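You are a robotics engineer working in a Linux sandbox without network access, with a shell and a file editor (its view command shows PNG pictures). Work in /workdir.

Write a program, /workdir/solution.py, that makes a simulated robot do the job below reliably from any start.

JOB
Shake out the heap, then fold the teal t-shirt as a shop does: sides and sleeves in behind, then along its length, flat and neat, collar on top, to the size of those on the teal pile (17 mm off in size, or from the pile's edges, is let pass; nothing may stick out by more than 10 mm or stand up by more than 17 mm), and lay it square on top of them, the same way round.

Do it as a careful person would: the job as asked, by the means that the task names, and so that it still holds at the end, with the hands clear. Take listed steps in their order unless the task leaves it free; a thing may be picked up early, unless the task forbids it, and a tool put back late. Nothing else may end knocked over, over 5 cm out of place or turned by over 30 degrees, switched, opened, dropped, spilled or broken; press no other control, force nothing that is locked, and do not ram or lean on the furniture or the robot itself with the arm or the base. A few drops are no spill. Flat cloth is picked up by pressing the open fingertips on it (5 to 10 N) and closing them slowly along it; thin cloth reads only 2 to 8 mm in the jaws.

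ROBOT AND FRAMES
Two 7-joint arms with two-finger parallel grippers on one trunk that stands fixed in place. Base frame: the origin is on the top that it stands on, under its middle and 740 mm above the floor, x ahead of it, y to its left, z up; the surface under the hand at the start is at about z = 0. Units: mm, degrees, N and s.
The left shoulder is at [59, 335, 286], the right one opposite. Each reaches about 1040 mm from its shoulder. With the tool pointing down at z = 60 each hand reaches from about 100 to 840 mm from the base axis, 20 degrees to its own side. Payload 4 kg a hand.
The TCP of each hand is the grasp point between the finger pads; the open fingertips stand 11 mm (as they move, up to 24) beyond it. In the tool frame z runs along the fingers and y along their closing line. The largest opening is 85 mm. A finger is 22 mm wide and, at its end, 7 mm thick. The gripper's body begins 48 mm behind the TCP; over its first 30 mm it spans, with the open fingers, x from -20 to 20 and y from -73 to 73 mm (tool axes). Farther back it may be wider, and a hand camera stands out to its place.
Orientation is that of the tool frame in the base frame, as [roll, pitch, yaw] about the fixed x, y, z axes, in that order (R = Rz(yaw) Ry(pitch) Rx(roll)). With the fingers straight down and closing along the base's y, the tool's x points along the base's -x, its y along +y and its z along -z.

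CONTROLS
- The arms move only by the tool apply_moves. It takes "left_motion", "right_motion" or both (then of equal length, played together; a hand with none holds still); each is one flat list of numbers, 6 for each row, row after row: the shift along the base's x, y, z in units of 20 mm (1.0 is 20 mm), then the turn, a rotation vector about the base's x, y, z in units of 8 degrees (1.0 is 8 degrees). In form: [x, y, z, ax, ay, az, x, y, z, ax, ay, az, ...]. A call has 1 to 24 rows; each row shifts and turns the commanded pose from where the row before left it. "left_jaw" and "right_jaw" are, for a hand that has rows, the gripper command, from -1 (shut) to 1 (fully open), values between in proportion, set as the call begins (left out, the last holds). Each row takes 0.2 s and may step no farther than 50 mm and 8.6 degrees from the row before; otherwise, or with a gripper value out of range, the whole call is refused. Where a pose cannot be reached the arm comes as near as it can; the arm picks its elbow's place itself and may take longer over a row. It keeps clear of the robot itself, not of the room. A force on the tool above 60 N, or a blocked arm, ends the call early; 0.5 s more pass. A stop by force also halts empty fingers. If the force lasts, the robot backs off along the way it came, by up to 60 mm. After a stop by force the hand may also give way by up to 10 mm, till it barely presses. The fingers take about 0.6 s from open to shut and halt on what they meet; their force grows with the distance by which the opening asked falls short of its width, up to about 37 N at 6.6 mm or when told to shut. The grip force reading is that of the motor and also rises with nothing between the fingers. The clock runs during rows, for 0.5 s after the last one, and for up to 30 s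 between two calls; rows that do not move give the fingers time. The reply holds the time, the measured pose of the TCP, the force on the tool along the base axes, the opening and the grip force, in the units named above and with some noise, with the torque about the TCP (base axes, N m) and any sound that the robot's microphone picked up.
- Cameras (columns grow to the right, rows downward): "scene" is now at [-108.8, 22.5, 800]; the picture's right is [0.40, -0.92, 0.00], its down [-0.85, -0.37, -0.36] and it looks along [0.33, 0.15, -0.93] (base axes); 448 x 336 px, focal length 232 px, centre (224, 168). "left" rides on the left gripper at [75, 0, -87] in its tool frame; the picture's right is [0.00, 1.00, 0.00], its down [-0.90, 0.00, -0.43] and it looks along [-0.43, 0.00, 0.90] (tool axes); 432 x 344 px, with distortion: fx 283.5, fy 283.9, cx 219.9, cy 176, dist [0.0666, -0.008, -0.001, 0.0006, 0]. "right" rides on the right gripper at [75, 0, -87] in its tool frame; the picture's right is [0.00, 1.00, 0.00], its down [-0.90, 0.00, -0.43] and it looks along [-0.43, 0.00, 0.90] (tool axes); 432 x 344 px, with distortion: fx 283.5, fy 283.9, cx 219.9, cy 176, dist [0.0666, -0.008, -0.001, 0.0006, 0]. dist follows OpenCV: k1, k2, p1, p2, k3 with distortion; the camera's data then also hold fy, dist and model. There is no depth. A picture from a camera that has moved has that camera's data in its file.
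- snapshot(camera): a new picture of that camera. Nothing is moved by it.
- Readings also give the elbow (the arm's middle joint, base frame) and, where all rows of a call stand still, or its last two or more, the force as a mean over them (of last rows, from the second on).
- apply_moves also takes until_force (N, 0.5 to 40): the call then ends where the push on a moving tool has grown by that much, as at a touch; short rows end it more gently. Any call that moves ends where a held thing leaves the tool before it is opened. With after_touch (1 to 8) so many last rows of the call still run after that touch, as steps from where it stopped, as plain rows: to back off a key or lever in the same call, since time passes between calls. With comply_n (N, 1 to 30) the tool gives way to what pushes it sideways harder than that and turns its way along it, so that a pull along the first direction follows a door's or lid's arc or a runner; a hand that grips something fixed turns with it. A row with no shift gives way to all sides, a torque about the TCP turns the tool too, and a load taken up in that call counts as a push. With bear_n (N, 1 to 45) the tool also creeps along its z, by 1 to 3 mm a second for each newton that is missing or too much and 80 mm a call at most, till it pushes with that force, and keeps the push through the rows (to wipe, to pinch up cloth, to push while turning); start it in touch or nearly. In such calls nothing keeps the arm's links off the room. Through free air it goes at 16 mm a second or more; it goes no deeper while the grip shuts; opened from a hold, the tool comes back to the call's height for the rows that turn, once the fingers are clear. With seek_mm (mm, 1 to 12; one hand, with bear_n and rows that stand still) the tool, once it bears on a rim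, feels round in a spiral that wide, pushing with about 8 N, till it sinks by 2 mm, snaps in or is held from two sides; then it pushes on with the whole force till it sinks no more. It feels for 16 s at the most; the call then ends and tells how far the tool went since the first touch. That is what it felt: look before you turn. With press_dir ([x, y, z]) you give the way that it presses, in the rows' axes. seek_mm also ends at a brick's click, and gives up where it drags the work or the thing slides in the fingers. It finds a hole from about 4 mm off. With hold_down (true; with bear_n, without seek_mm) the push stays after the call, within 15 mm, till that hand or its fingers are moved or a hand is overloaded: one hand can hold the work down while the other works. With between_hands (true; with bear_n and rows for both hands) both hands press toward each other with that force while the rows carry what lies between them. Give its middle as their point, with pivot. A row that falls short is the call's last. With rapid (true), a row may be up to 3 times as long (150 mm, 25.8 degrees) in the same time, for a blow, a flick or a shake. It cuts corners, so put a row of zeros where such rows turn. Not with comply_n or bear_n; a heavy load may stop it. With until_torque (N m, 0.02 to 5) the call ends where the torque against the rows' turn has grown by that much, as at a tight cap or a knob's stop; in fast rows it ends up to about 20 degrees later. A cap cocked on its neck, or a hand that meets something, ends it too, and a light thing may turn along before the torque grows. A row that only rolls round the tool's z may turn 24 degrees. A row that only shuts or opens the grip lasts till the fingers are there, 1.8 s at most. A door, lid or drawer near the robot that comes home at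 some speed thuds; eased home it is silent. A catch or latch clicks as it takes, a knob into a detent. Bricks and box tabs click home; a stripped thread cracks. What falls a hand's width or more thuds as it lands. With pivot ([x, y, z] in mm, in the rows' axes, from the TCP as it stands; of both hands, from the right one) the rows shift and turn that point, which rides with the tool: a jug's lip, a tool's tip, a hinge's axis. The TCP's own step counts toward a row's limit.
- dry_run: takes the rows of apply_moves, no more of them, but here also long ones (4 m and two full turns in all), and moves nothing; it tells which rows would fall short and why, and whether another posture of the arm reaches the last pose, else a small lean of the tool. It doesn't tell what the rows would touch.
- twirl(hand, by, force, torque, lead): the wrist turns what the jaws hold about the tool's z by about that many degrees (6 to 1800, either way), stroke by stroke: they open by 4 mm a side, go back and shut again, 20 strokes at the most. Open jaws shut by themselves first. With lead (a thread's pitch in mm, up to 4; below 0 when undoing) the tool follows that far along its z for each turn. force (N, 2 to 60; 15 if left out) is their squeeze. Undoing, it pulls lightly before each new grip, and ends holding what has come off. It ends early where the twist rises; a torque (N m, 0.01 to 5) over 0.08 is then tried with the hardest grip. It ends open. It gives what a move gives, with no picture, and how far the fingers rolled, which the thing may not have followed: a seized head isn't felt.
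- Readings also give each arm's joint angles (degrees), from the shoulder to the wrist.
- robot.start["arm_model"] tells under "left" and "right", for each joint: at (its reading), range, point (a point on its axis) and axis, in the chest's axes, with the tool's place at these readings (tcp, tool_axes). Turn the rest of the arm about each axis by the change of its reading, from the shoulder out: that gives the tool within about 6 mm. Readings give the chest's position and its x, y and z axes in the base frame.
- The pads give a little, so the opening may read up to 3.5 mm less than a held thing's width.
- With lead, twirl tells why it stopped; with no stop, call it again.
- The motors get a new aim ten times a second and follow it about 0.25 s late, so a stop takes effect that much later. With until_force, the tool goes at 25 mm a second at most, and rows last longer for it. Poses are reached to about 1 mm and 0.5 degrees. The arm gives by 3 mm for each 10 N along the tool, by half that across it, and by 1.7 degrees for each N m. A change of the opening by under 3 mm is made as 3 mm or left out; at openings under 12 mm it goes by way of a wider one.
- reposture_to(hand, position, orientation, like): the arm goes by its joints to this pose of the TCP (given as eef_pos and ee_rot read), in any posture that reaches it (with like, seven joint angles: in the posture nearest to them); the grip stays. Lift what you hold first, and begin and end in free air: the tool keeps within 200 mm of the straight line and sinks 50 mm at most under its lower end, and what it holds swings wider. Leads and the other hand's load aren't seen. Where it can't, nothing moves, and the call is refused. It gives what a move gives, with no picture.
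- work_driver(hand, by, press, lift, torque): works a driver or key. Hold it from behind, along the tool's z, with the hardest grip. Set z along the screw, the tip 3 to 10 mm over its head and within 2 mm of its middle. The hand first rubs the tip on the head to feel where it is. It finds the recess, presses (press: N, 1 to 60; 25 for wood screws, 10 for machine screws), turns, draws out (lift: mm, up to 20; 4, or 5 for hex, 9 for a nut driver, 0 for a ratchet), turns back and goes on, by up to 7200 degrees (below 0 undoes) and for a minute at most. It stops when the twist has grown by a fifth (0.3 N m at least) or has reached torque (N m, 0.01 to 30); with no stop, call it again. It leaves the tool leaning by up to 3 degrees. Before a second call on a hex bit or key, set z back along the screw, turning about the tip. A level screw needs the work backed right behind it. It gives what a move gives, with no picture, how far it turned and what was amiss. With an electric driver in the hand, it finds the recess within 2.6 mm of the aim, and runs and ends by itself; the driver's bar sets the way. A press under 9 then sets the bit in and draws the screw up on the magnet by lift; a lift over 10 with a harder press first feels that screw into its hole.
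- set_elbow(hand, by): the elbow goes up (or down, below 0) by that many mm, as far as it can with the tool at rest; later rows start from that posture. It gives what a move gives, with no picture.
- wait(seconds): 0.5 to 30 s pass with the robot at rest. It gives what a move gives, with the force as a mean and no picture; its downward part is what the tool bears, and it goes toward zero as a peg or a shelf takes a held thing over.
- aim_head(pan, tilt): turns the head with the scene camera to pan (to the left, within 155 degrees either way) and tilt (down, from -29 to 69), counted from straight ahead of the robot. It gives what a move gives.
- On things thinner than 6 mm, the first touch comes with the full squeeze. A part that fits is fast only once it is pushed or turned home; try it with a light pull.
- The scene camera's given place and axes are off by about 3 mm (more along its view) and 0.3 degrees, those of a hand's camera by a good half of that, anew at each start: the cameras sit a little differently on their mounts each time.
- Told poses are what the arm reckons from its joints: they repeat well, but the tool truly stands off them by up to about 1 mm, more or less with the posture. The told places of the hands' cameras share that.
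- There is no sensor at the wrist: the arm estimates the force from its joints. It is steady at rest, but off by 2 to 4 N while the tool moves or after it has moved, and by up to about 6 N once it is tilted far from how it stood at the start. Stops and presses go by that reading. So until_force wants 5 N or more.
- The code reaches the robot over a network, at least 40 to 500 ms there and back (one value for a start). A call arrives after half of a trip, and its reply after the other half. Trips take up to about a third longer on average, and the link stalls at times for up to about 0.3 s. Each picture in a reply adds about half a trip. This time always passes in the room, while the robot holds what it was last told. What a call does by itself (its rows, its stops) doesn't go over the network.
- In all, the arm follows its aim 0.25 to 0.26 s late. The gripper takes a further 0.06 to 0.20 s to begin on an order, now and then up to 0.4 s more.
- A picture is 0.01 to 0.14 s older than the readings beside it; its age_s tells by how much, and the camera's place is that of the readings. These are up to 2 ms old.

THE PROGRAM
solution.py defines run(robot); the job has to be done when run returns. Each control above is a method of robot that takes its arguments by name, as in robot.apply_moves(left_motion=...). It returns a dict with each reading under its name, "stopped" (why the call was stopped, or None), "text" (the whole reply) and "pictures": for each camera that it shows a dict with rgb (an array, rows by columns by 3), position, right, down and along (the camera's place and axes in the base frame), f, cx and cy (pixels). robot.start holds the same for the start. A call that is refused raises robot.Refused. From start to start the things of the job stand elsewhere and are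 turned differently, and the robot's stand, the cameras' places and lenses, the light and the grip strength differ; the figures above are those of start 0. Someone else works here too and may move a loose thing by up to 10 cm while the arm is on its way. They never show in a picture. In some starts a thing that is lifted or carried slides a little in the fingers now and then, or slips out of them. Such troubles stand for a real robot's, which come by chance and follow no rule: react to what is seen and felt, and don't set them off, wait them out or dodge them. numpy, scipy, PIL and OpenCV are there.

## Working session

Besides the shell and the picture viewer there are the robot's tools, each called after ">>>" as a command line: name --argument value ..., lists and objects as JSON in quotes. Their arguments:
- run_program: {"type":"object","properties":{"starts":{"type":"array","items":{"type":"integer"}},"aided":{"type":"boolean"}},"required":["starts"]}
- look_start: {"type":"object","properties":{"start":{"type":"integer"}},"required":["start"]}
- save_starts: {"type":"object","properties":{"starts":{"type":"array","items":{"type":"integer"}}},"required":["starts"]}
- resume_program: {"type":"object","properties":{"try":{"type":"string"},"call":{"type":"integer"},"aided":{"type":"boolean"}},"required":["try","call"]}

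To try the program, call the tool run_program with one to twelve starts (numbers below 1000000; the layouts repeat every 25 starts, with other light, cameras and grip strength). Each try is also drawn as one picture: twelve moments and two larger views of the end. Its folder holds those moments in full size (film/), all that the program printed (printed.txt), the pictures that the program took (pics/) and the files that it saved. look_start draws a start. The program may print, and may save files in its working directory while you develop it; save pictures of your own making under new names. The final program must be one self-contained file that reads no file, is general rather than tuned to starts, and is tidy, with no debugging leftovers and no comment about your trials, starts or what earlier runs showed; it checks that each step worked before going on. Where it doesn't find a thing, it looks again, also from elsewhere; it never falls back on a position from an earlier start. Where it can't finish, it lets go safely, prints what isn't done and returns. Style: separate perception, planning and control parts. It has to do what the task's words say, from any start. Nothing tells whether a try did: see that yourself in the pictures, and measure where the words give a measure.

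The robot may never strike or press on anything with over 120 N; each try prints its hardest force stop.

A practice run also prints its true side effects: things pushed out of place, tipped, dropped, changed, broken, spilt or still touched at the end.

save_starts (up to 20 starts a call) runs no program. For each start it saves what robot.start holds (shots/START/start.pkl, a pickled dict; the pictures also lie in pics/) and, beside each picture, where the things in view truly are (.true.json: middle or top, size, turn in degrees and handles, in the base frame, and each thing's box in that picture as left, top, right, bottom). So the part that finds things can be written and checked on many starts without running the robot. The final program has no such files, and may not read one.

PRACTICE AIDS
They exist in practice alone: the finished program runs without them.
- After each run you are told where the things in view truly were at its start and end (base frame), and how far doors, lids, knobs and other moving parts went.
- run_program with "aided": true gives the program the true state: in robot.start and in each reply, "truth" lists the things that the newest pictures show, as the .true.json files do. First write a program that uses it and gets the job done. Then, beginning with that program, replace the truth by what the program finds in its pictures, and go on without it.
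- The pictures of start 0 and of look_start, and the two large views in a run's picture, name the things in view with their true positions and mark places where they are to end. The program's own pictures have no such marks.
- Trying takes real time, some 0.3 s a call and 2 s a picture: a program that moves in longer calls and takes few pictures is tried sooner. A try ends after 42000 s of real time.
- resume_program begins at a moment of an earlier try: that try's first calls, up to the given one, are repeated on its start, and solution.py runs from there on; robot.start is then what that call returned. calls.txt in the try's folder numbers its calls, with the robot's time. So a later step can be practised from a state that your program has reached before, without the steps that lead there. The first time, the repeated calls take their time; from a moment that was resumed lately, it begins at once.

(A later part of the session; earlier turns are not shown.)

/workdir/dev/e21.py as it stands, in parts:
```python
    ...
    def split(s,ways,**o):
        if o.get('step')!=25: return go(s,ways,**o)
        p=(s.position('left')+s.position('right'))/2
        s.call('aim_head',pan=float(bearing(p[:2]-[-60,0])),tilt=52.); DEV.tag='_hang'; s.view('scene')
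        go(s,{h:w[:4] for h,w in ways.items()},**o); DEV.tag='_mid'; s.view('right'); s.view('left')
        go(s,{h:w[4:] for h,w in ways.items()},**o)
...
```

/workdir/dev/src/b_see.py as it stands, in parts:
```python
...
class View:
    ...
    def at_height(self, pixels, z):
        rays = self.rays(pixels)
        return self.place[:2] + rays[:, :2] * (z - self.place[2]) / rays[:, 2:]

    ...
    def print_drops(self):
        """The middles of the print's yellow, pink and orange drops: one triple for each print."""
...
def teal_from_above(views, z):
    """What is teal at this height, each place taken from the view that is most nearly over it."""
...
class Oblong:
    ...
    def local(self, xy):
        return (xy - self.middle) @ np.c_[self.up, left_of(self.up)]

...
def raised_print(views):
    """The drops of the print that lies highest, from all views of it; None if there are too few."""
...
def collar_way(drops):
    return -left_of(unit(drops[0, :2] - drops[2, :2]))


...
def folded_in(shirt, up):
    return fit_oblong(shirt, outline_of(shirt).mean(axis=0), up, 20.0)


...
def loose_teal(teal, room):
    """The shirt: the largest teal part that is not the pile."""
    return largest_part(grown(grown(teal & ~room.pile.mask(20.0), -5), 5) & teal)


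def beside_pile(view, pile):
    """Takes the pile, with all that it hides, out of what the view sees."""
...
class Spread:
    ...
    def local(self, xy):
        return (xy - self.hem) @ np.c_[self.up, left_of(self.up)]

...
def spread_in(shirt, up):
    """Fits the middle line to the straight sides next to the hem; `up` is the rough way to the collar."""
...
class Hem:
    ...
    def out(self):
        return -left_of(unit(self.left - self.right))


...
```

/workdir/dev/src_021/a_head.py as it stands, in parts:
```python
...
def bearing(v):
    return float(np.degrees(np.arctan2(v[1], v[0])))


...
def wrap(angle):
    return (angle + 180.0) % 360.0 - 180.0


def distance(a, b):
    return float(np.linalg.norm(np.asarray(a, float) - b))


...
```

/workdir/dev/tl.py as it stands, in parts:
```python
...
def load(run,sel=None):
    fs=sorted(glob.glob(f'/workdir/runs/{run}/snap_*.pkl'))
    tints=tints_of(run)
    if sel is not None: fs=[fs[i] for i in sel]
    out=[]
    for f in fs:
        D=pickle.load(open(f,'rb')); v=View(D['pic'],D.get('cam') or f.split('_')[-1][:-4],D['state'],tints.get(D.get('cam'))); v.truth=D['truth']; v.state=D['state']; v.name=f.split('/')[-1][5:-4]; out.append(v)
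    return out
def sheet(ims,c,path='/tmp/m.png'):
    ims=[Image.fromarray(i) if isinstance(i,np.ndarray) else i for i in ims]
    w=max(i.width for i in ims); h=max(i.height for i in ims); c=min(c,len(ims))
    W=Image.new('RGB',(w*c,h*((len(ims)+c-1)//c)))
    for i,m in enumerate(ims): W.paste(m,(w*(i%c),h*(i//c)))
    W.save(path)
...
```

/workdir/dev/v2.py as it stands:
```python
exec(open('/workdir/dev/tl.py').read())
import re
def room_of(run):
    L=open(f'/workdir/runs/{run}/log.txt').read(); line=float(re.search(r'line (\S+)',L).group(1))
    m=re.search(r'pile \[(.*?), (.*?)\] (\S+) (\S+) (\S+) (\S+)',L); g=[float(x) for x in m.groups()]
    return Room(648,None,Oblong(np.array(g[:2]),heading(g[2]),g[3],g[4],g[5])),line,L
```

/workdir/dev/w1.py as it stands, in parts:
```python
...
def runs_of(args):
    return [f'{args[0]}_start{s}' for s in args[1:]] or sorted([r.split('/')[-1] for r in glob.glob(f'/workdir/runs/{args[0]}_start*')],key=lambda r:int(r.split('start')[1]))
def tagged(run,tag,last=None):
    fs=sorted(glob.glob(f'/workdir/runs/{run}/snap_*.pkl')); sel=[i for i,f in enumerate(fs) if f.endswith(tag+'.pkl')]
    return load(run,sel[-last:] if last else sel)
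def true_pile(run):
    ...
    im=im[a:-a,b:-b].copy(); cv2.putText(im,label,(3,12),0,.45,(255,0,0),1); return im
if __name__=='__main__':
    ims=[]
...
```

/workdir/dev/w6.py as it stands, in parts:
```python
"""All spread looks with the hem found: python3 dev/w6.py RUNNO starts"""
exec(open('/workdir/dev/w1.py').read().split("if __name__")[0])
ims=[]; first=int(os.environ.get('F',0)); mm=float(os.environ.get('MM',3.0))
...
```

View /tmp/m.png

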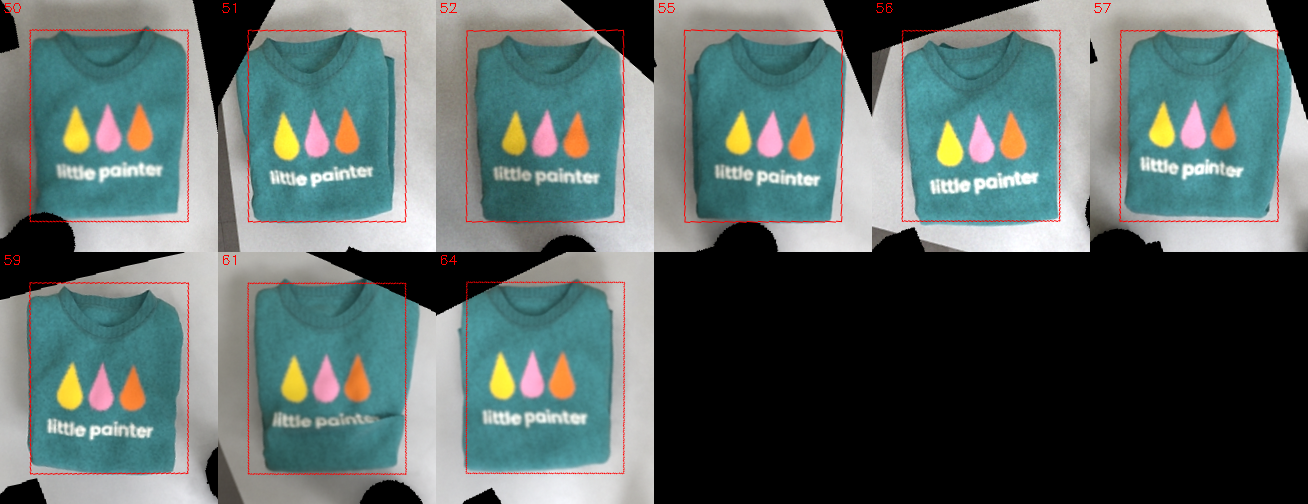

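```bash
cd /workdir; python3 dev/w1.py 018; for r in runs/018_start* runs/021_start*; do echo $r $(grep -E "^(pile |flat \[|strip|folded|check)" $r/log.txt | sed -E 's/\[[^]]*\]//g; s/wall.*//; s/check the (first side.s crease|width|length) is off/\1/; s/check a part sticks out/out/; s/first side.s crease/c1/' | tr '\n' ';' | cut -c1-330); done; diff <(sed -n '/^def side_fold/,/^def foot_pinches/p' dev/src_018/c_plan.py) <(sed -n '/^def side_fold/,/^def foot_pinches/p' dev/src/c_plan.py)
```

```text
25 z92 c -11,0 n 121,5 box -111,-91 117,-90 118,93 -125,82 hem 15,113 33,-54 | fold 193.0 232.0 w [5.5, 7.2] felt 24.0 over 14.55
26 z93 c -17,1 n 109,15 box -108,-90 112,-62 93,104 -117,83 hem 67,50 47,-30 | fold 187.0 223.5 w [8.0, 7.6] felt 28.0 over 13.74
28 z94 c -12,6 n 118,15 box -99,-88 117,-72 101,102 -111,92 hem 64,68 54,-24 | fold 190.0 222.0 w [7.5, 7.5] felt 24.0 over 13.45
29 z91 c -14,0 n 103,19 box 97,-77 90,98 -104,93 -112,-86 hem 88,22 73,-57 | fold 193.0 217.0 w [8.4, 7.6] felt 24.0 over 6.18
30 z91 c -19,0 n 119,-4 box -117,-84 111,-94 106,83 -128,83 hem 21,35 45,-40 | fold 188.0 230.0 w [7.7, 6.8] felt 28.0 over 17.57
31 z92 c -21,3 n 112,3 box -125,-77 129,-48 96,103 -119,86 hem 48,54 47,-60 | fold 192.0 226.0 w [8.3, 7.7] felt 28.0 over 17.07
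32 z96 c -19,8 n 112,32 box 111,-77 98,106 -135,80 -109,-87 hem 27,47 62,-58 | fold 195.0 230.5 w [8.3, 8.3] felt 20.0 over 14.73
33 z97 c -17,-5 n 121,0 box 114,-80 108,86 -114,80 -119,-89 hem 42,15 25,-52 | fold 192.0 233.0 w [7.2, 8.3] felt 24.0 over 13.6
35 z96 c -10,-1 n 121,-1 box 107,-99 120,75 -109,82 -114,-83 hem 43,47 47,-50 | fold 186.0 229.0 w [7.5, 6.4] felt 24.0 over 11.28
018_start37 no end
38 z96 c -32,1 n 103,-14 box -142,-68 89,-90 95,87 -117,94 hem 44,32 2,-42 | fold 192.0 232.0 w [7.2, 7.6] felt 30.0 over 36.87
39 z99 c -10,0 n 125,8 box -103,-91 121,-70 97,101 -109,86 hem 44,33 36,-15 | fold 183.0 220.0 w [6.6, 8.2] felt 28.0 over 22.47
runs/018_start25 pile 18.3 184.0 225.5 47.8 ;flat 180.0 421.93 159.0;c1 -3.95;width 2.56;strip -180.0 427.94 93.0;folded 179.9 193.0 232.0 20.0;length 6.5;out 1.5;folded 179.9 193.0 232.0 20.0;check it hangs over 14.55;
runs/018_start26 pile -5.7 180.0 220.0 54.79 ;flat 180.0 417.3 159.0;c1 -6.4;width 0.01;strip -179.45 420.6 90.02;folded -179.2 187.0 222.5 20.0;length 2.5;out 2.5;folded -178.3 187.0 223.5 20.0;check it hangs over 13.74;
runs/018_start28 pile 5.5 181.0 222.5 53.32 ;flat 179.21 432.69 157.04;c1 -4.77;width -0.37;strip 178.07 437.86 91.09;folded -177.9 192.0 221.5 20.0;length -1.0;out 4.44;folded -177.5 190.0 222.0 20.0;check it hangs over 13.45;
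runs/018_start29 pile -7.6 179.0 218.5 51.92 ;flat 180.0 424.01 160.0;c1 -7.62;width 3.25;strip -177.48 434.29 92.16;folded -179.1 194.0 216.0 20.0;length -2.5;out 1.57;folded 180.0 193.0 217.0 20.0;check it hangs over 6.18;
runs/018_start30 pile 5.6 178.0 218.0 55.6 ;flat 177.7 420.02 156.13;c1 3.01;width 2.34;strip 177.3 423.6 90.48;folded 178.4 188.0 229.0 20.0;length 11.0;out 3.29;folded 178.4 188.0 230.0 20.0;check it hangs over 17.57;
runs/018_start31 pile 16.5 180.0 221.5 54.94 ;flat 177.42 438.68 161.24;c1 -1.54;width 2.36;strip 174.81 435.13 92.07;folded 177.3 194.0 224.5 20.0;length 3.0;out 2.48;folded 178.8 192.0 226.0 20.0;check it hangs over 17.07;
runs/018_start32 pile -11.2 182.0 222.0 49.07 ;flat 176.77 429.49 162.34;c1 -1.4;width 6.01;strip 175.89 428.49 94.2;folded 173.6 194.0 230.0 20.0;length 8.0;out 1.28;folded 173.3 195.0 230.5 20.0;check it hangs over 14.73;
runs/018_start33 pile -12.0 180.0 220.5 53.15 ;flat -179.33 423.18 160.03;c1 0.03;width 4.19;strip -177.62 426.58 92.05;folded -179.4 191.0 234.5 20.0;length 14.0;out 5.07;folded -179.4 192.0 233.0 20.0;check it hangs over 13.6;
runs/018_start35 pile -22.9 181.0 222.0 53.04 ;flat 179.01 427.07 160.24;c1 -9.16;width -0.9;strip 178.7 430.62 90.06;folded 178.0 184.0 230.5 20.0;length 8.5;out 1.4;folded 177.5 186.0 229.0 20.0;check it hangs over 11.28;
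runs/018_start37 pile -11.5 180.0 221.0 55.68 ;
runs/018_start38 pile 19.6 178.0 219.5 58.22 ;flat -179.42 413.46 158.02;c1 -2.67;width 4.03;strip -177.91 421.95 92.12;folded -179.1 192.0 230.0 20.0;length 10.5;out 1.97;folded -178.1 192.0 232.0 20.0;check it hangs over 36.87;
runs/018_start39 pile 31.5 180.0 222.0 53.62 ;flat -179.36 412.55 155.03;c1 -4.28;width -1.49;strip -179.15 419.97 90.02;folded -177.7 183.5 219.5 20.0;length -2.5;out 2.69;folded -177.2 183.0 220.0 20.0;check it hangs over 22.47;
runs/021_start50 pile 17.7 181.0 221.5 52.38 ;flat 179.8 425.61 159.01;c1 -0.64;width -8.38;strip 178.24 429.93 87.35;folded 179.6 184.0 212.0 20.0;length -4.5;out 1.03;folded 178.6 181.0 213.0 20.0;check it hangs over 8.57;
runs/021_start51 pile -5.7 180.0 220.0 52.25 ;flat -178.13 423.83 158.11;c1 2.08;width -9.98;strip 180.0 430.69 86.0;folded 179.0 185.0 213.0 20.0;length -2.0;out 5.94;folded 179.9 187.0 213.0 20.0;check it hangs over 18.39;
runs/021_start52 pile -4.0 178.0 219.5 52.38 ;flat 179.37 417.13 158.02;c1 -10.07;width -16.95;strip -179.49 425.12 83.02;folded -179.5 174.0 214.0 20.0;length -0.5;out 2.83;folded 180.0 177.0 212.0 20.0;check it hangs over 6.2;
runs/021_start54 pile -8.2 178.0 218.5 50.89 ;flat 179.36 413.51 159.03;c1 -2.54;width -23.82;
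runs/021_start55 pile 5.7 178.5 218.5 50.61 ;flat 178.11 417.04 158.11;c1 -3.44;width -15.23;strip 179.88 429.44 82.01;folded -179.9 176.0 219.0 20.0;length 5.5;out 3.88;folded 179.1 177.0 216.0 20.0;check it hangs over 12.92;
runs/021_start56 pile 17.1 180.0 220.0 57.21 ;flat -177.85 423.79 160.16;c1 1.35;width -9.21;strip -176.28 435.93 86.17;folded -176.4 179.5 218.5 20.0;length 3.5;out 2.36;folded -176.2 179.0 217.0 20.0;check it hangs over 8.38;
runs/021_start57 pile -11.2 179.5 218.0 54.39 ;flat -177.85 424.94 156.38;c1 -8.48;width -17.93;strip -178.21 430.05 82.01;folded -178.2 186.0 214.0 20.0;length 1.0;out 0.92;folded -178.7 186.0 212.0 20.0;check it hangs over 23.29;
runs/021_start59 pile -11.5 178.0 218.5 55.1 ;flat -174.84 428.11 157.79;c1 -2.94;width -6.82;strip -175.65 430.33 86.36;folded -177.5 188.0 211.0 20.0;length -2.5;out 2.7;folded -177.3 188.0 209.5 20.0;check it hangs over 7.43;
runs/021_start61 pile -20.8 179.5 219.5 55.76 ;flat 177.48 406.57 158.23;flat 180.0 401.97 159.0;c1 -6.33;width -11.56;strip -176.87 407.58 85.24;folded -175.4 178.0 206.5 20.0;length -8.0;out 6.79;folded -174.4 179.0 208.0 20.0;check it hangs over 23.01;
runs/021_start62 pile -12.2 179.0 220.0 54.95 ;
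runs/021_start63 pile 19.2 179.0 220.5 49.94 ;flat -179.36 417.69 157.02;c1 -3.38;width -15.9;strip -177.5 431.03 81.15;
runs/021_start64 pile 32.2 181.0 222.0 50.38 ;flat -176.1 427.99 153.35;c1 -2.67;width -3.74;strip -177.82 430.37 88.67;folded -176.0 185.0 217.5 20.0;length 0.5;out 1.59;folded -176.2 185.0 217.5 20.0;check it hangs over 12.27;
20c20
<     asides = {hand: 60.0 * side_of(hand, strip.up) for hand in HANDS}
---
>     asides = {hand: (strip.half - 32.0) * side_of(hand, strip.up) for hand in HANDS}
```

View /tmp/m.png

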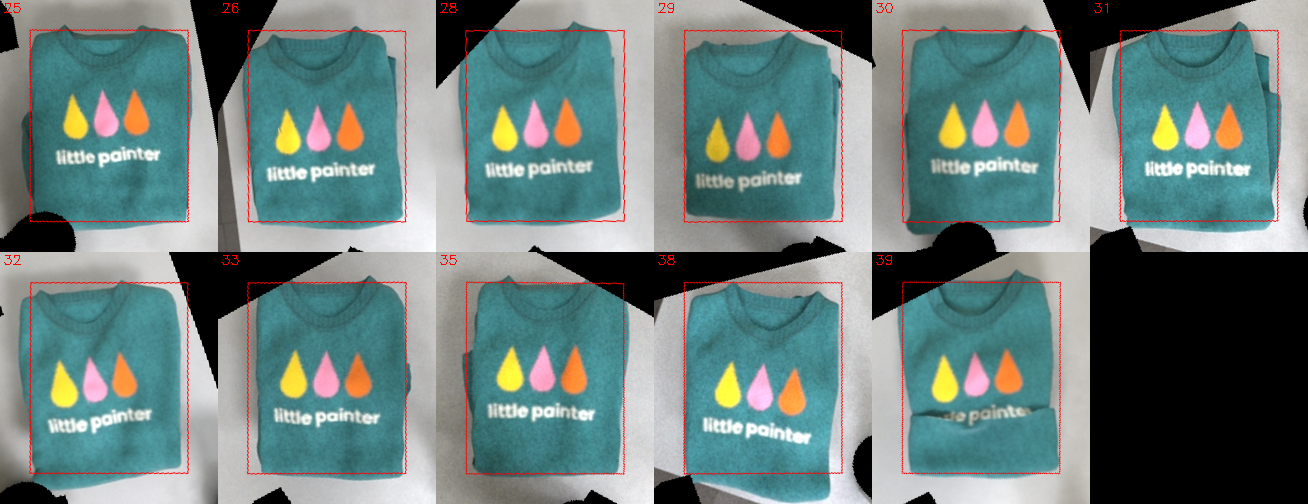

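```bash
cd /workdir; cat > /tmp/c4.py <<'E'
exec(open('/workdir/dev/w1.py').read().split("if __name__")[0])
ims=[]
for run in runs_of(['021','50','51','55','56','57','61']):
    for v in tagged(run,'_hang')+tagged(run,'_mid'):
        im=cv2.resize(np.clip(v.rgb*200,0,255).astype(np.uint8),(288,229),interpolation=cv2.INTER_AREA); cv2.putText(im,run[9:]+v.name[3:],(3,12),0,.45,(255,0,0),1); ims.append(im)
sheet(ims,6)
E
python3 /tmp/c4.py; grep -A14 "^laying" runs/021_start51/log.txt | cut -c1-200 | tail -3;  sed -n '/^laying/,$p' runs/021_start51/log.txt | cut -c1-190 | sed -n '1p;9,26p'
```

```text
[162] t=371.5 r=68 L[386, 631, 290] F[1, -3, -1] w8.2 q[-23, 20, 27, -31] | R[367, 490, 290] F[1, 1, 1] w7.4 q[72, 57, 10, 17]
[163] t=373.0 r=46 L[386, 630, 290] F[0, -4, 0] w8.2 q[-23, 19, 27, -32] | R[367, 489, 290] F[1, 1, 1] w7.4 q[72, 57, 10, 18] aim_head
   [164] snap37 scene _hang [[376, 603, 86], [377, 539, 97], [381, 539, 177], [377, 581, 197], [409, 552, 73]] top 297.0 open 0.08
laying [-80.0, 69.5] [-77.0, -61.2] [156.4, 654.2, 104.3, 264.2, 0.0, 0.0] [154.1, 515.3, 104.3, -95.8, -9.0, 30.0]
[159] t=357.1 r=40 L[369, 153, 27] F[-1, 1, 11] w51.5 q[29, 35, 0, -117] | R[365, 16, 28] F[-2, -2, 12] w51.5 q[24, 41, -18, 81]
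[160] t=363.3 r=257 L[369, 152, 30] F[0, 2, 16] w8.6 q[30, 34, 1, -118] | R[365, 18, 31] F[-2, 0, 18] w8.6 q[24, 41, -18, 81]
pinched [369.1, 153.0, 20.6, 269.9, -0.0, -0.0] [366.0, 16.6, 23.2, -90.1, 0.0, 21.0] [8.6, 8.6]
[161] t=369.6 r=216 L[436, 455, 300] F[1, -3, 0] w8.2 q[-1, 12, 20, -62] | R[424, 316, 300] F[1, 3, 1] w7.4 q[58, 39, 3, 37]
[162] t=371.5 r=68 L[386, 631, 290] F[1, -3, -1] w8.2 q[-23, 20, 27, -31] | R[367, 490, 290] F[1, 1, 1] w7.4 q[72, 57, 10, 17]
[163] t=373.0 r=46 L[386, 630, 290] F[0, -4, 0] w8.2 q[-23, 19, 27, -32] | R[367, 489, 290] F[1, 1, 1] w7.4 q[72, 57, 10, 18] aim_head
   [164] snap37 scene _hang [[376, 603, 86], [377, 539, 97], [381, 539, 177], [377, 581, 197], [409, 552, 73]] top 297.0 open 0.08
[165] t=377.6 r=153 L[199, 649, 141] F[2, -1, -1] w8.2 q[-44, 19, 28, -1] | R[193, 511, 141] F[0, 0, 1] w7.4 q[79, 67, 6, 12]
   [166] snap38 right _mid [[348, 619, 69], [342, 544, 75], [268, 556, 79], [249, 600, 76], [357, 573, 49]] top 144.0 open 0.21
   [167] snap39 left _mid [[348, 619, 69], [342, 544, 75], [268, 556, 79], [249, 600, 76], [357, 573, 49]] top 144.0 open 0.21
[168] t=379.7 r=59 L[156, 654, 104] F[3, -2, 0] w8.2 q[-53, 23, 26, 9] | R[154, 515, 104] F[0, 0, 2] w7.0 q[79, 69, 2, 13]
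[169] t=381.1 r=55 L[156, 654, 105] F[4, 0, 0] w33.9 q[-53, 23, 26, 9] | R[154, 515, 105] F[0, 0, 2] w34.3 q[79, 70, 2, 13]
[170] t=383.7 r=40 L[216, 648, 278] F[-1, 0, -1] w33.9 q[-38, 8, 29, -14] | R[219, 487, 271] F[0, 0, 1] w34.3 q[72, 57, 0, 17]
[171] t=387.7 r=10 L[438, 200, 313] F[1, 1, -1] w33.9 q[24, 12, 6, -106] | R[433, 65, 315] F[0, 0, 2] w34.3 q[36, 21, -1, 58]
[172] t=389.9 r=6 L[438, 200, 313] F[2, 0, -1] w33.9 q[24, 12, 6, -106] | R[340, -519, 379] F[0, 0, 0] w34.3 q[-2, 2, 34, 16]
[173] t=392.5 r=8 L[438, 200, 313] F[2, 0, 0] w33.9 q[24, 12, 6, -106] | R[340, -520, 379] F[-1, -1, 0] w34.3 q[-33, 3, 0, 13] reposture_to
[174] t=396.5 r=13 L[248, 620, 266] F[2, 0, -2] w44.1 q[-64, 8, -8, 62] | R[340, -520, 380] F[-1, -1, 0] w34.3 q[-33, 3, 0, 13]
[175] t=398.0 r=12 L[248, 620, 110] F[2, -1, 1] w44.1 q[-62, 23, -6, 59] | R[340, -520, 380] F[-1, -1, 0] w34.3 q[-33, 3, 0, 13]
```

View /tmp/m.png

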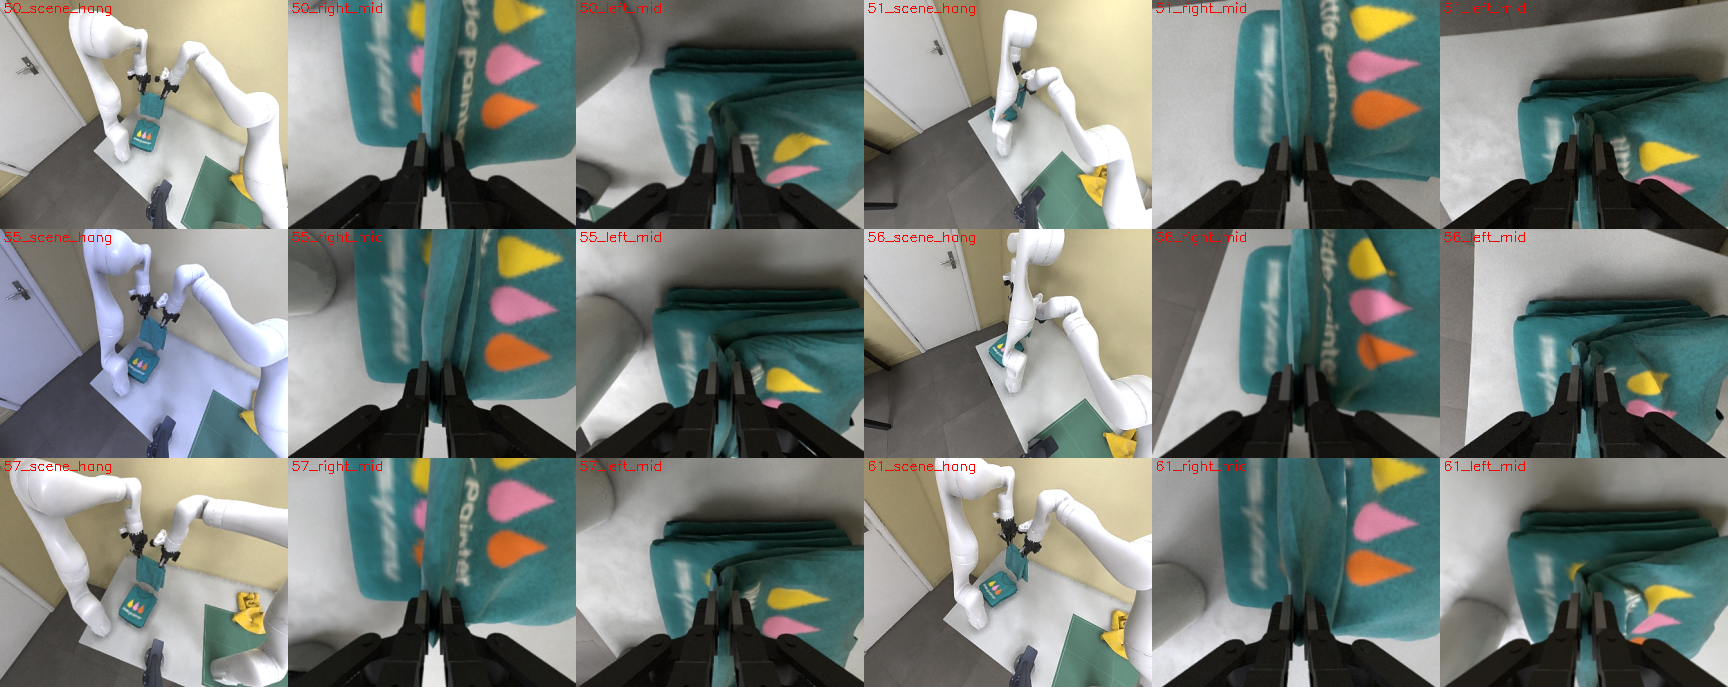

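```bash
cd /workdir; cat > /tmp/c5.py <<'E'
exec(open('/workdir/dev/w1.py').read().split("if __name__")[0])
rows=[]
for run in runs_of(['018'])+runs_of(['021']):
    vs=tagged(run,'_pat',4)
    if not vs: continue
    P=true_pile(run); room,line,L=room_of(run)
    pv=load(run,range(6)); pd=raised_print(pv[4:6]+pv[:4]); 
    d=raised_print(vs); t=[t for t in vs[0].truth if t['name']=='teal t-shirt'][0]
    c=P.local(np.array(t['corners'])[:,:2]); head=c[c[:,0]>0]; foot=c[c[:,0]<0]
    dl=P.local(d[:,:2]); pl=P.local(pd[:,:2])
    ang=wrap(bearing(collar_way(d))-bearing(P.up)); pang=wrap(bearing(collar_way(pd))-bearing(P.up))
    bites=re.findall(r'laying \[(.*?)\] \[(.*?)\]',L)[-1]; b=np.array([eval(x) for x in bites])
    s=''
    m=[v for v in tagged(run,'_mid') if v.camera=='right']
    if m:
        dd=m[0].print_drops(); sp=distance(d[0],d[2])
        for three in dd:
            best=min(np.arange(60,150,.5),key=lambda z:abs(distance(*m[0].at_height(three[[0,2]],z))-sp)); q=np.c_[m[0].at_height(three,best),[best]*3]
            s+=' mid z%.0f %s a%.1f'%(best,P.local(q[1,:2]),wrap(bearing(collar_way(q))-bearing(P.up)))
    print(run[9:],'pileprint',pl[1],'%.1f sp%.1f z%.0f'%(pang,distance(pd[0],pd[2]),pd[1,2]),'| print',dl[1],'a%.1f sp%.1f z%.0f'%(ang,distance(d[0],d[2]),d[1,2]),'| head',head.mean(0),'foot',foot.mean(0),'neck',P.local(np.array(t['neck'][:2])),s)
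    rows.append([*dl[1],ang,*head.mean(0),*foot.mean(0),*P.local(np.array(t['neck'][:2]))])
R=np.array(rows); np.save('/tmp/R.npy',R)
print('mean',R.mean(0),'sd',R.std(0))
for k,n in ((4,'head lat'),(6,'foot lat'),(8,'neck lat')):
    X=np.c_[R[:,1],R[:,2],np.ones(len(R))]; w=np.linalg.lstsq(X,R[:,k],rcond=None)[0]; print(n,np.round(w,2).tolist(),'res',(R[:,k]-X@w).std())
for k,n in ((3,'head'),(5,'foot'),(7,'neck')): print(n,(R[:,k]-R[:,0]).mean(),(R[:,k]-R[:,0]).std())
E
python3 /tmp/c5.py
```

```text
25 pileprint [-27.1   2.2] 0.6 sp76.5 z46 | print [9.2 3.9] a4.1 sp74.7 z81 | head [118.1   1.5] foot [-118.5   -4.6] neck [122.    5.6] 
26 pileprint [-25.8   0.6] 0.6 sp74.9 z54 | print [-8.3 10.2] a4.9 sp73.3 z83 | head [103.2  20.7] foot [-112.9   -3.8] neck [109.9  15.5] 
28 pileprint [-25.    1.1] 0.6 sp75.5 z52 | print [-3.  11.1] a5.0 sp74.5 z83 | head [109.3  14.9] foot [-105.6    1.9] neck [118.4  15.8] 
29 pileprint [-25.    3.1] -0.0 sp74.6 z51 | print [-18.4  18.4] a4.3 sp73.1 z84 | head [94.  10.3] foot [-108.9    3.5] neck [103.2  19.4] 
30 pileprint [-26.6   1.6] -0.1 sp74.7 z55 | print [-2. -5.] a1.6 sp76.2 z88 | head [108.9  -5.5] foot [-123.    -0.3] neck [119.1  -4.4] 
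31 pileprint [-25.2  -0.2] 0.6 sp75.2 z54 | print [-3.8  1.9] a1.4 sp74.7 z86 | head [113.   27.7] foot [-122.4    4.8] neck [112.9   3.9] 
32 pileprint [-27.1   2.5] -0.2 sp75.5 z48 | print [-7.1 17.3] a8.7 sp72.2 z84 | head [105.1  14.8] foot [-122.6   -3.5] neck [112.9  32.1] 
33 pileprint [-24.7   1. ] 0.6 sp74.9 z52 | print [-0.7  1. ] a-0.8 sp74.6 z88 | head [111.6   3.2] foot [-117.5   -4.5] neck [121.3  -0.7] 
35 pileprint [-25.1   0.2] 0.1 sp75.4 z52 | print [6. 3.] a-1.6 sp75.2 z79 | head [114.3 -12.1] foot [-111.9   -0.6] neck [121.2  -1.8] 
38 pileprint [-26.9   2. ] -0.0 sp74.1 z60 | print [-15.4   3.5] a-6.4 sp75.8 z85 | head [92.6 -1.2] foot [-130.3   13.1] neck [103.9 -14.6] 
39 pileprint [-27.7   2.4] -0.5 sp75.4 z53 | print [-0.3  6.8] a6.7 sp73.6 z88 | head [109.5  15.3] foot [-106.5   -2.5] neck [125.4   8.7] 
50 pileprint [-26.1   2.8] 0.2 sp75.7 z52 | print [-8.   0.7] a2.4 sp74.7 z85 | head [104.3   2.6] foot [-102.1    4.6] neck [113.4   5.1]  mid z60 [-40.3   3.6] a-0.9
51 pileprint [-26.2   2.7] 0.9 sp75.1 z52 | print [-14.4  12.9] a4.7 sp72.0 z85 | head [99.7 20.8] foot [-108.5    1.3] neck [107.1  22.2]  mid z95 [24.8  8.6] a3.2
52 pileprint [-25.8   0.6] 0.0 sp74.7 z51 | print [-14.   -0.7] a-1.9 sp73.6 z84 | head [97.4 -0.5] foot [-109.2   -3. ] neck [103.8  -5. ] 
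55 pileprint [-26.7   1.5] -0.1 sp74.7 z50 | print [-14.8  -9.8] a-4.0 sp74.6 z82 | head [ 97.2 -19. ] foot [-112.6   -1.7] neck [106.7 -19.4] 
56 pileprint [-25.3  -0.7] 0.7 sp74.7 z56 | print [-20.6   0.6] a7.1 sp74.9 z85 | head [88.3  4.8] foot [-113.8   -7.3] neck [98.7 12.9] 
57 pileprint [-22.8   3. ] -0.2 sp74.4 z54 | print [-3.6  6.5] a-2.1 sp72.9 z83 | head [100.5 -16.6] foot [-109.4    2.2] neck [111.4  -1.8] 
59 pileprint [-25.7   3.8] -0.4 sp74.4 z54 | print [-16.    9.4] a-2.1 sp73.5 z86 | head [91.8  5.7] foot [-108.     5.7] neck [103.5   3.6] 
61 pileprint [-24.6   0.7] 0.5 sp74.9 z55 | print [-6.3  1.2] a0.7 sp73.9 z86 | head [102.6  -9.8] foot [-109.5   -6.5] neck [114.9   1.1] 
64 pileprint [-25.3   4. ] -0.2 sp75.8 z49 | print [-1.3 15.7] a0.5 sp70.7 z80 | head [103.6  11.3] foot [-106.6    5.1] neck [114.4  11.8]  mid z98 [28.4  3.7] a-4.6
mean [  -7.1    5.4    1.7  103.3    4.4 -113.     0.2  112.2    5.5] sd [ 7.9  7.2  3.9  8.  12.5  7.   4.9  7.3 12. ]
head lat [0.68, 1.38, -1.52] res 8.890503775272991
foot lat [0.39, -0.93, -0.37] res 3.5444878239332716
neck lat [0.87, 1.89, -2.39] res 2.6212738009652847
head 110.39874526200997 2.929214401868593
foot -105.8584055307977 10.906291008587392
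neck 119.34222984060355 3.0115280100346857
```

```bash
cd /workdir; cat dev/w3.py | head -30; cat > /tmp/c6.py <<'E'
exec(open('/workdir/dev/w1.py').read().split("if __name__")[0])
def tee(v): return [t for t in v.truth or [] if t['name']=='teal t-shirt'][0]
def mask(vs,room,z): return loose_teal(teal_from_above([beside_pile(v,room.pile) for v in vs],z)[0],room)
for run in runs_of(['018'])+runs_of(['021']):
    if not tagged(run,'_pat',1): continue
    P=true_pile(run); room,line,L=room_of(run); out=[run[9:]]
    up=np.array([-1.,0])
    for tag,z in (('_lay2',4),('_sidepat',8),('_foldpat',12)):
        vs=tagged(run,tag,2); m=mask(vs,room,z); t=tee(vs[0])
        f=folded_in(m,up) if tag=='_foldpat' else spread_in(m,up); up=f.up
        n=f.local(np.array(t['neck'][:2])); oc=f.local(np.array(t['own_corners'])[:,:2])
        out.append('%s n%+.0f hem%+.0f,%+.0f sh%+.0f,%+.0f'%(tag,n[1],oc[2:,1].mean() if 0 else oc[:2,1].mean(),oc[0,0]-oc[1,0],oc[2:,1].mean(),oc[3,0]-oc[2,0]))
    t=tee(tagged(run,'_pat',1)[0]); oc=P.local(np.array(t['own_corners'])[:,:2])
    out.append('end(mirr) n%+.0f hem%+.0f'%(-P.local(np.array(t['neck'][:2]))[1],-oc[:2,1].mean()))
    print(*out,sep=' | ')
E
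python3 /tmp/c6.py
```

```text
"""Transfer table: python3 dev/w3.py RUNNO"""
exec(open('/workdir/dev/w1.py').read().split("if __name__")[0])
def tee(v): return [t for t in v.truth or [] if t['name']=='teal t-shirt'][0]
for run in runs_of(sys.argv[1:]):
    vs=tagged(run,'_pat',4)
    if not vs: continue
    P=true_pile(run); L=open(f'/workdir/runs/{run}/log.txt').read()
    m=re.findall(r'folded (\[.*?\]) (\S+) (\S+) (\S+)',L)[-1]; F=Oblong(np.array(eval(m[0])),heading(float(m[1])),float(m[2]),float(m[3]),0)
    a=tee(tagged(run,'_foldpat',2)[0]); b=tee(vs[0]); s=tee(tagged(run,'_sidepat',2)[0])
    f=lambda O,k,m=1:'%4d,%4d'%tuple(O.local(np.array(k[:2]))*[1,m])
    lay=re.findall(r'laying (\[.*?\]) (\[.*?\]) (\[.*?\]) (\[.*?\])',L)[-1]; lay=[eval(x) for x in lay]
    p2=re.findall(r'pile2 (\[.*?\]) (\S+)',L)[-1]
    print(run[9:],'neck',f(F,a['neck'],-1),'->',f(P,b['neck']),'| hem',f(F,a['own_corners'][0],-1),f(F,a['own_corners'][1],-1),'->',f(P,b['own_corners'][0]),f(P,b['own_corners'][1]),'| bites',lay[0],lay[1],'leans',lay[2][4:],lay[3][4:],'pile err',f(P,eval(p2[0])),round(float(p2[1])-bearing(P.up),1))
25 | _lay2 n-4 hem-5,+6 sh+9,-5 | _sidepat n-8 hem+5,-5 sh+8,+3 | _foldpat n-6 hem+4,+8 sh+10,+3 | end(mirr) n-6 hem-30
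26 | _lay2 n+8 hem+2,-9 sh-15,-9 | _sidepat n+4 hem+5,-7 sh+29,-19 | _foldpat n+1 hem-6,-41 sh+30,-20 | end(mirr) n-16 hem-10
28 | _lay2 n+0 hem+1,+3 sh+8,-2 | _sidepat n+4 hem+4,+1 sh+2,-3 | _foldpat n-4 hem-4,-3 sh+2,-4 | end(mirr) n-16 hem-22
29 | _lay2 n+3 hem-4,+2 sh-15,-7 | _sidepat n-16 hem+5,-9 sh+20,-28 | _foldpat n-12 hem+16,+15 sh+23,-22 | end(mirr) n-19 hem+18
30 | _lay2 n+2 hem-8,+19 sh+5,+14 | _sidepat n+9 hem-2,+16 sh+0,+4 | _foldpat n+6 hem-1,-9 sh+0,+5 | end(mirr) n+4 hem+2
31 | _lay2 n+8 hem-4,+19 sh-4,-12 | _sidepat n+20 hem+3,+24 sh+24,-34 | _foldpat n+6 hem-4,-20 sh+21,-39 | end(mirr) n-4 hem+3
32 | _lay2 n-1 hem+2,+10 sh+8,-3 | _sidepat n-4 hem+6,+4 sh-31,-15 | _foldpat n-1 hem+5,-7 sh-32,-12 | end(mirr) n-32 hem+6
33 | _lay2 n+2 hem+5,+5 sh-1,-16 | _sidepat n-10 hem+2,-16 sh+14,-49 | _foldpat n-5 hem+0,+0 sh+17,-45 | end(mirr) n+1 hem+18
35 | _lay2 n-4 hem+1,+3 sh-6,-10 | _sidepat n-6 hem+1,-5 sh+9,-5 | _foldpat n-3 hem+7,+11 sh+10,-2 | end(mirr) n+2 hem+1
38 | _lay2 n+3 hem-6,-8 sh-6,+9 | _sidepat n-3 hem+5,+2 sh+10,-1 | _foldpat n-2 hem+13,+4 sh+11,+2 | end(mirr) n+15 hem+5
39 | _lay2 n+2 hem-1,-0 sh-8,+12 | _sidepat n+0 hem+3,-5 sh+9,+9 | _foldpat n-3 hem+4,+12 sh+9,+10 | end(mirr) n-9 hem-9
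50 | _lay2 n+5 hem+9,+10 sh+9,+0 | _sidepat n+14 hem+0,+11 sh+8,-3 | _foldpat n+5 hem+1,+7 sh+5,-11 | end(mirr) n-5 hem-4
51 | _lay2 n-1 hem-2,-12 sh+12,-12 | _sidepat n+2 hem-5,-2 sh+3,-21 | _foldpat n-1 hem-11,+5 sh-0,-23 | end(mirr) n-22 hem-23
52 | _lay2 n+7 hem+2,+23 sh-0,+18 | _sidepat n-2 hem-8,+33 sh+13,-4 | _foldpat n-2 hem-23,-27 sh+12,-4 | end(mirr) n+5 hem-3
55 | _lay2 n+8 hem-7,+9 sh-3,-8 | _sidepat n+4 hem+7,+0 sh+9,-22 | _foldpat n+9 hem+19,+7 sh+14,-19 | end(mirr) n+19 hem+7
56 | _lay2 n+4 hem+5,+4 sh+6,-4 | _sidepat n-6 hem-6,-16 sh-1,-13 | _foldpat n-6 hem-9,+15 sh-1,-14 | end(mirr) n-13 hem-17
57 | _lay2 n+1 hem-10,-8 sh+23,-4 | _sidepat n-7 hem-2,-2 sh-4,-9 | _foldpat n-9 hem+25,-5 sh-7,-3 | end(mirr) n+2 hem+31
59 | _lay2 n-8 hem-8,-6 sh+8,-11 | _sidepat n-11 hem+6,+7 sh-1,-15 | _foldpat n-4 hem+16,-1 sh+2,-10 | end(mirr) n-4 hem+4
61 | _lay2 n+6 hem+6,+4 sh+11,+11 | _sidepat n-9 hem+8,-13 sh+0,+13 | _foldpat n-8 hem+8,+6 sh+2,+12 | end(mirr) n-1 hem+17
64 | _lay2 n+1 hem+1,-12 sh-5,+14 | _sidepat n+0 hem-6,+2 sh+22,-2 | _foldpat n-10 hem-10,-11 sh+17,-7 | end(mirr) n-12 hem-21
```

```bash
cd /workdir; cat dev/w2.py; C=12 python3 dev/w2.py 021 lay2,side1,side2,sidepat,foldpat
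```

```text
"""Work views: python3 dev/w2.py RUNNO tags starts..."""
exec(open('/workdir/dev/w1.py').read().split("if __name__")[0])
ims=[]; tags=sys.argv[2].split(','); n=0
for run in runs_of(sys.argv[1:2]+sys.argv[3:]):
    room,line,L=room_of(run); fs=sorted(glob.glob(f'/workdir/runs/{run}/snap_*.pkl'))
    sel=[i for i,f in enumerate(fs) if f[:-4].split('_')[-1] in tags and 'left' in f and i+1<len(fs) and 'right' in fs[i+1]]
    for i in sel:
        vs=load(run,[i,i+1]); tag=vs[0].name.split('_')[-1]; small=tag.startswith('fold')
        if all(t.startswith('fold') for t in tags): c=Canvas(vs,(285,line),150,130,1.2,20,run[9:]+tag)
        elif all(t.startswith(('fold','side')) and t!='side1' for t in tags): c=Canvas(vs,(375,line),240,135,1.7,10,run[9:]+tag)
        else: c=Canvas(vs,(365,line),275,275,2.4,5,run[9:]+tag)
        for t in vs[0].truth or []:
            if t['name']=='teal t-shirt':
                for k in t['own_corners'][2:]: c.dot(k,(255,255,0))
                for k in t['own_corners'][:2]: c.dot(k,(0,0,255))
        ims.append(c.im)
sheet(ims,int(os.environ.get('C',1500//ims[0].shape[1])))
```

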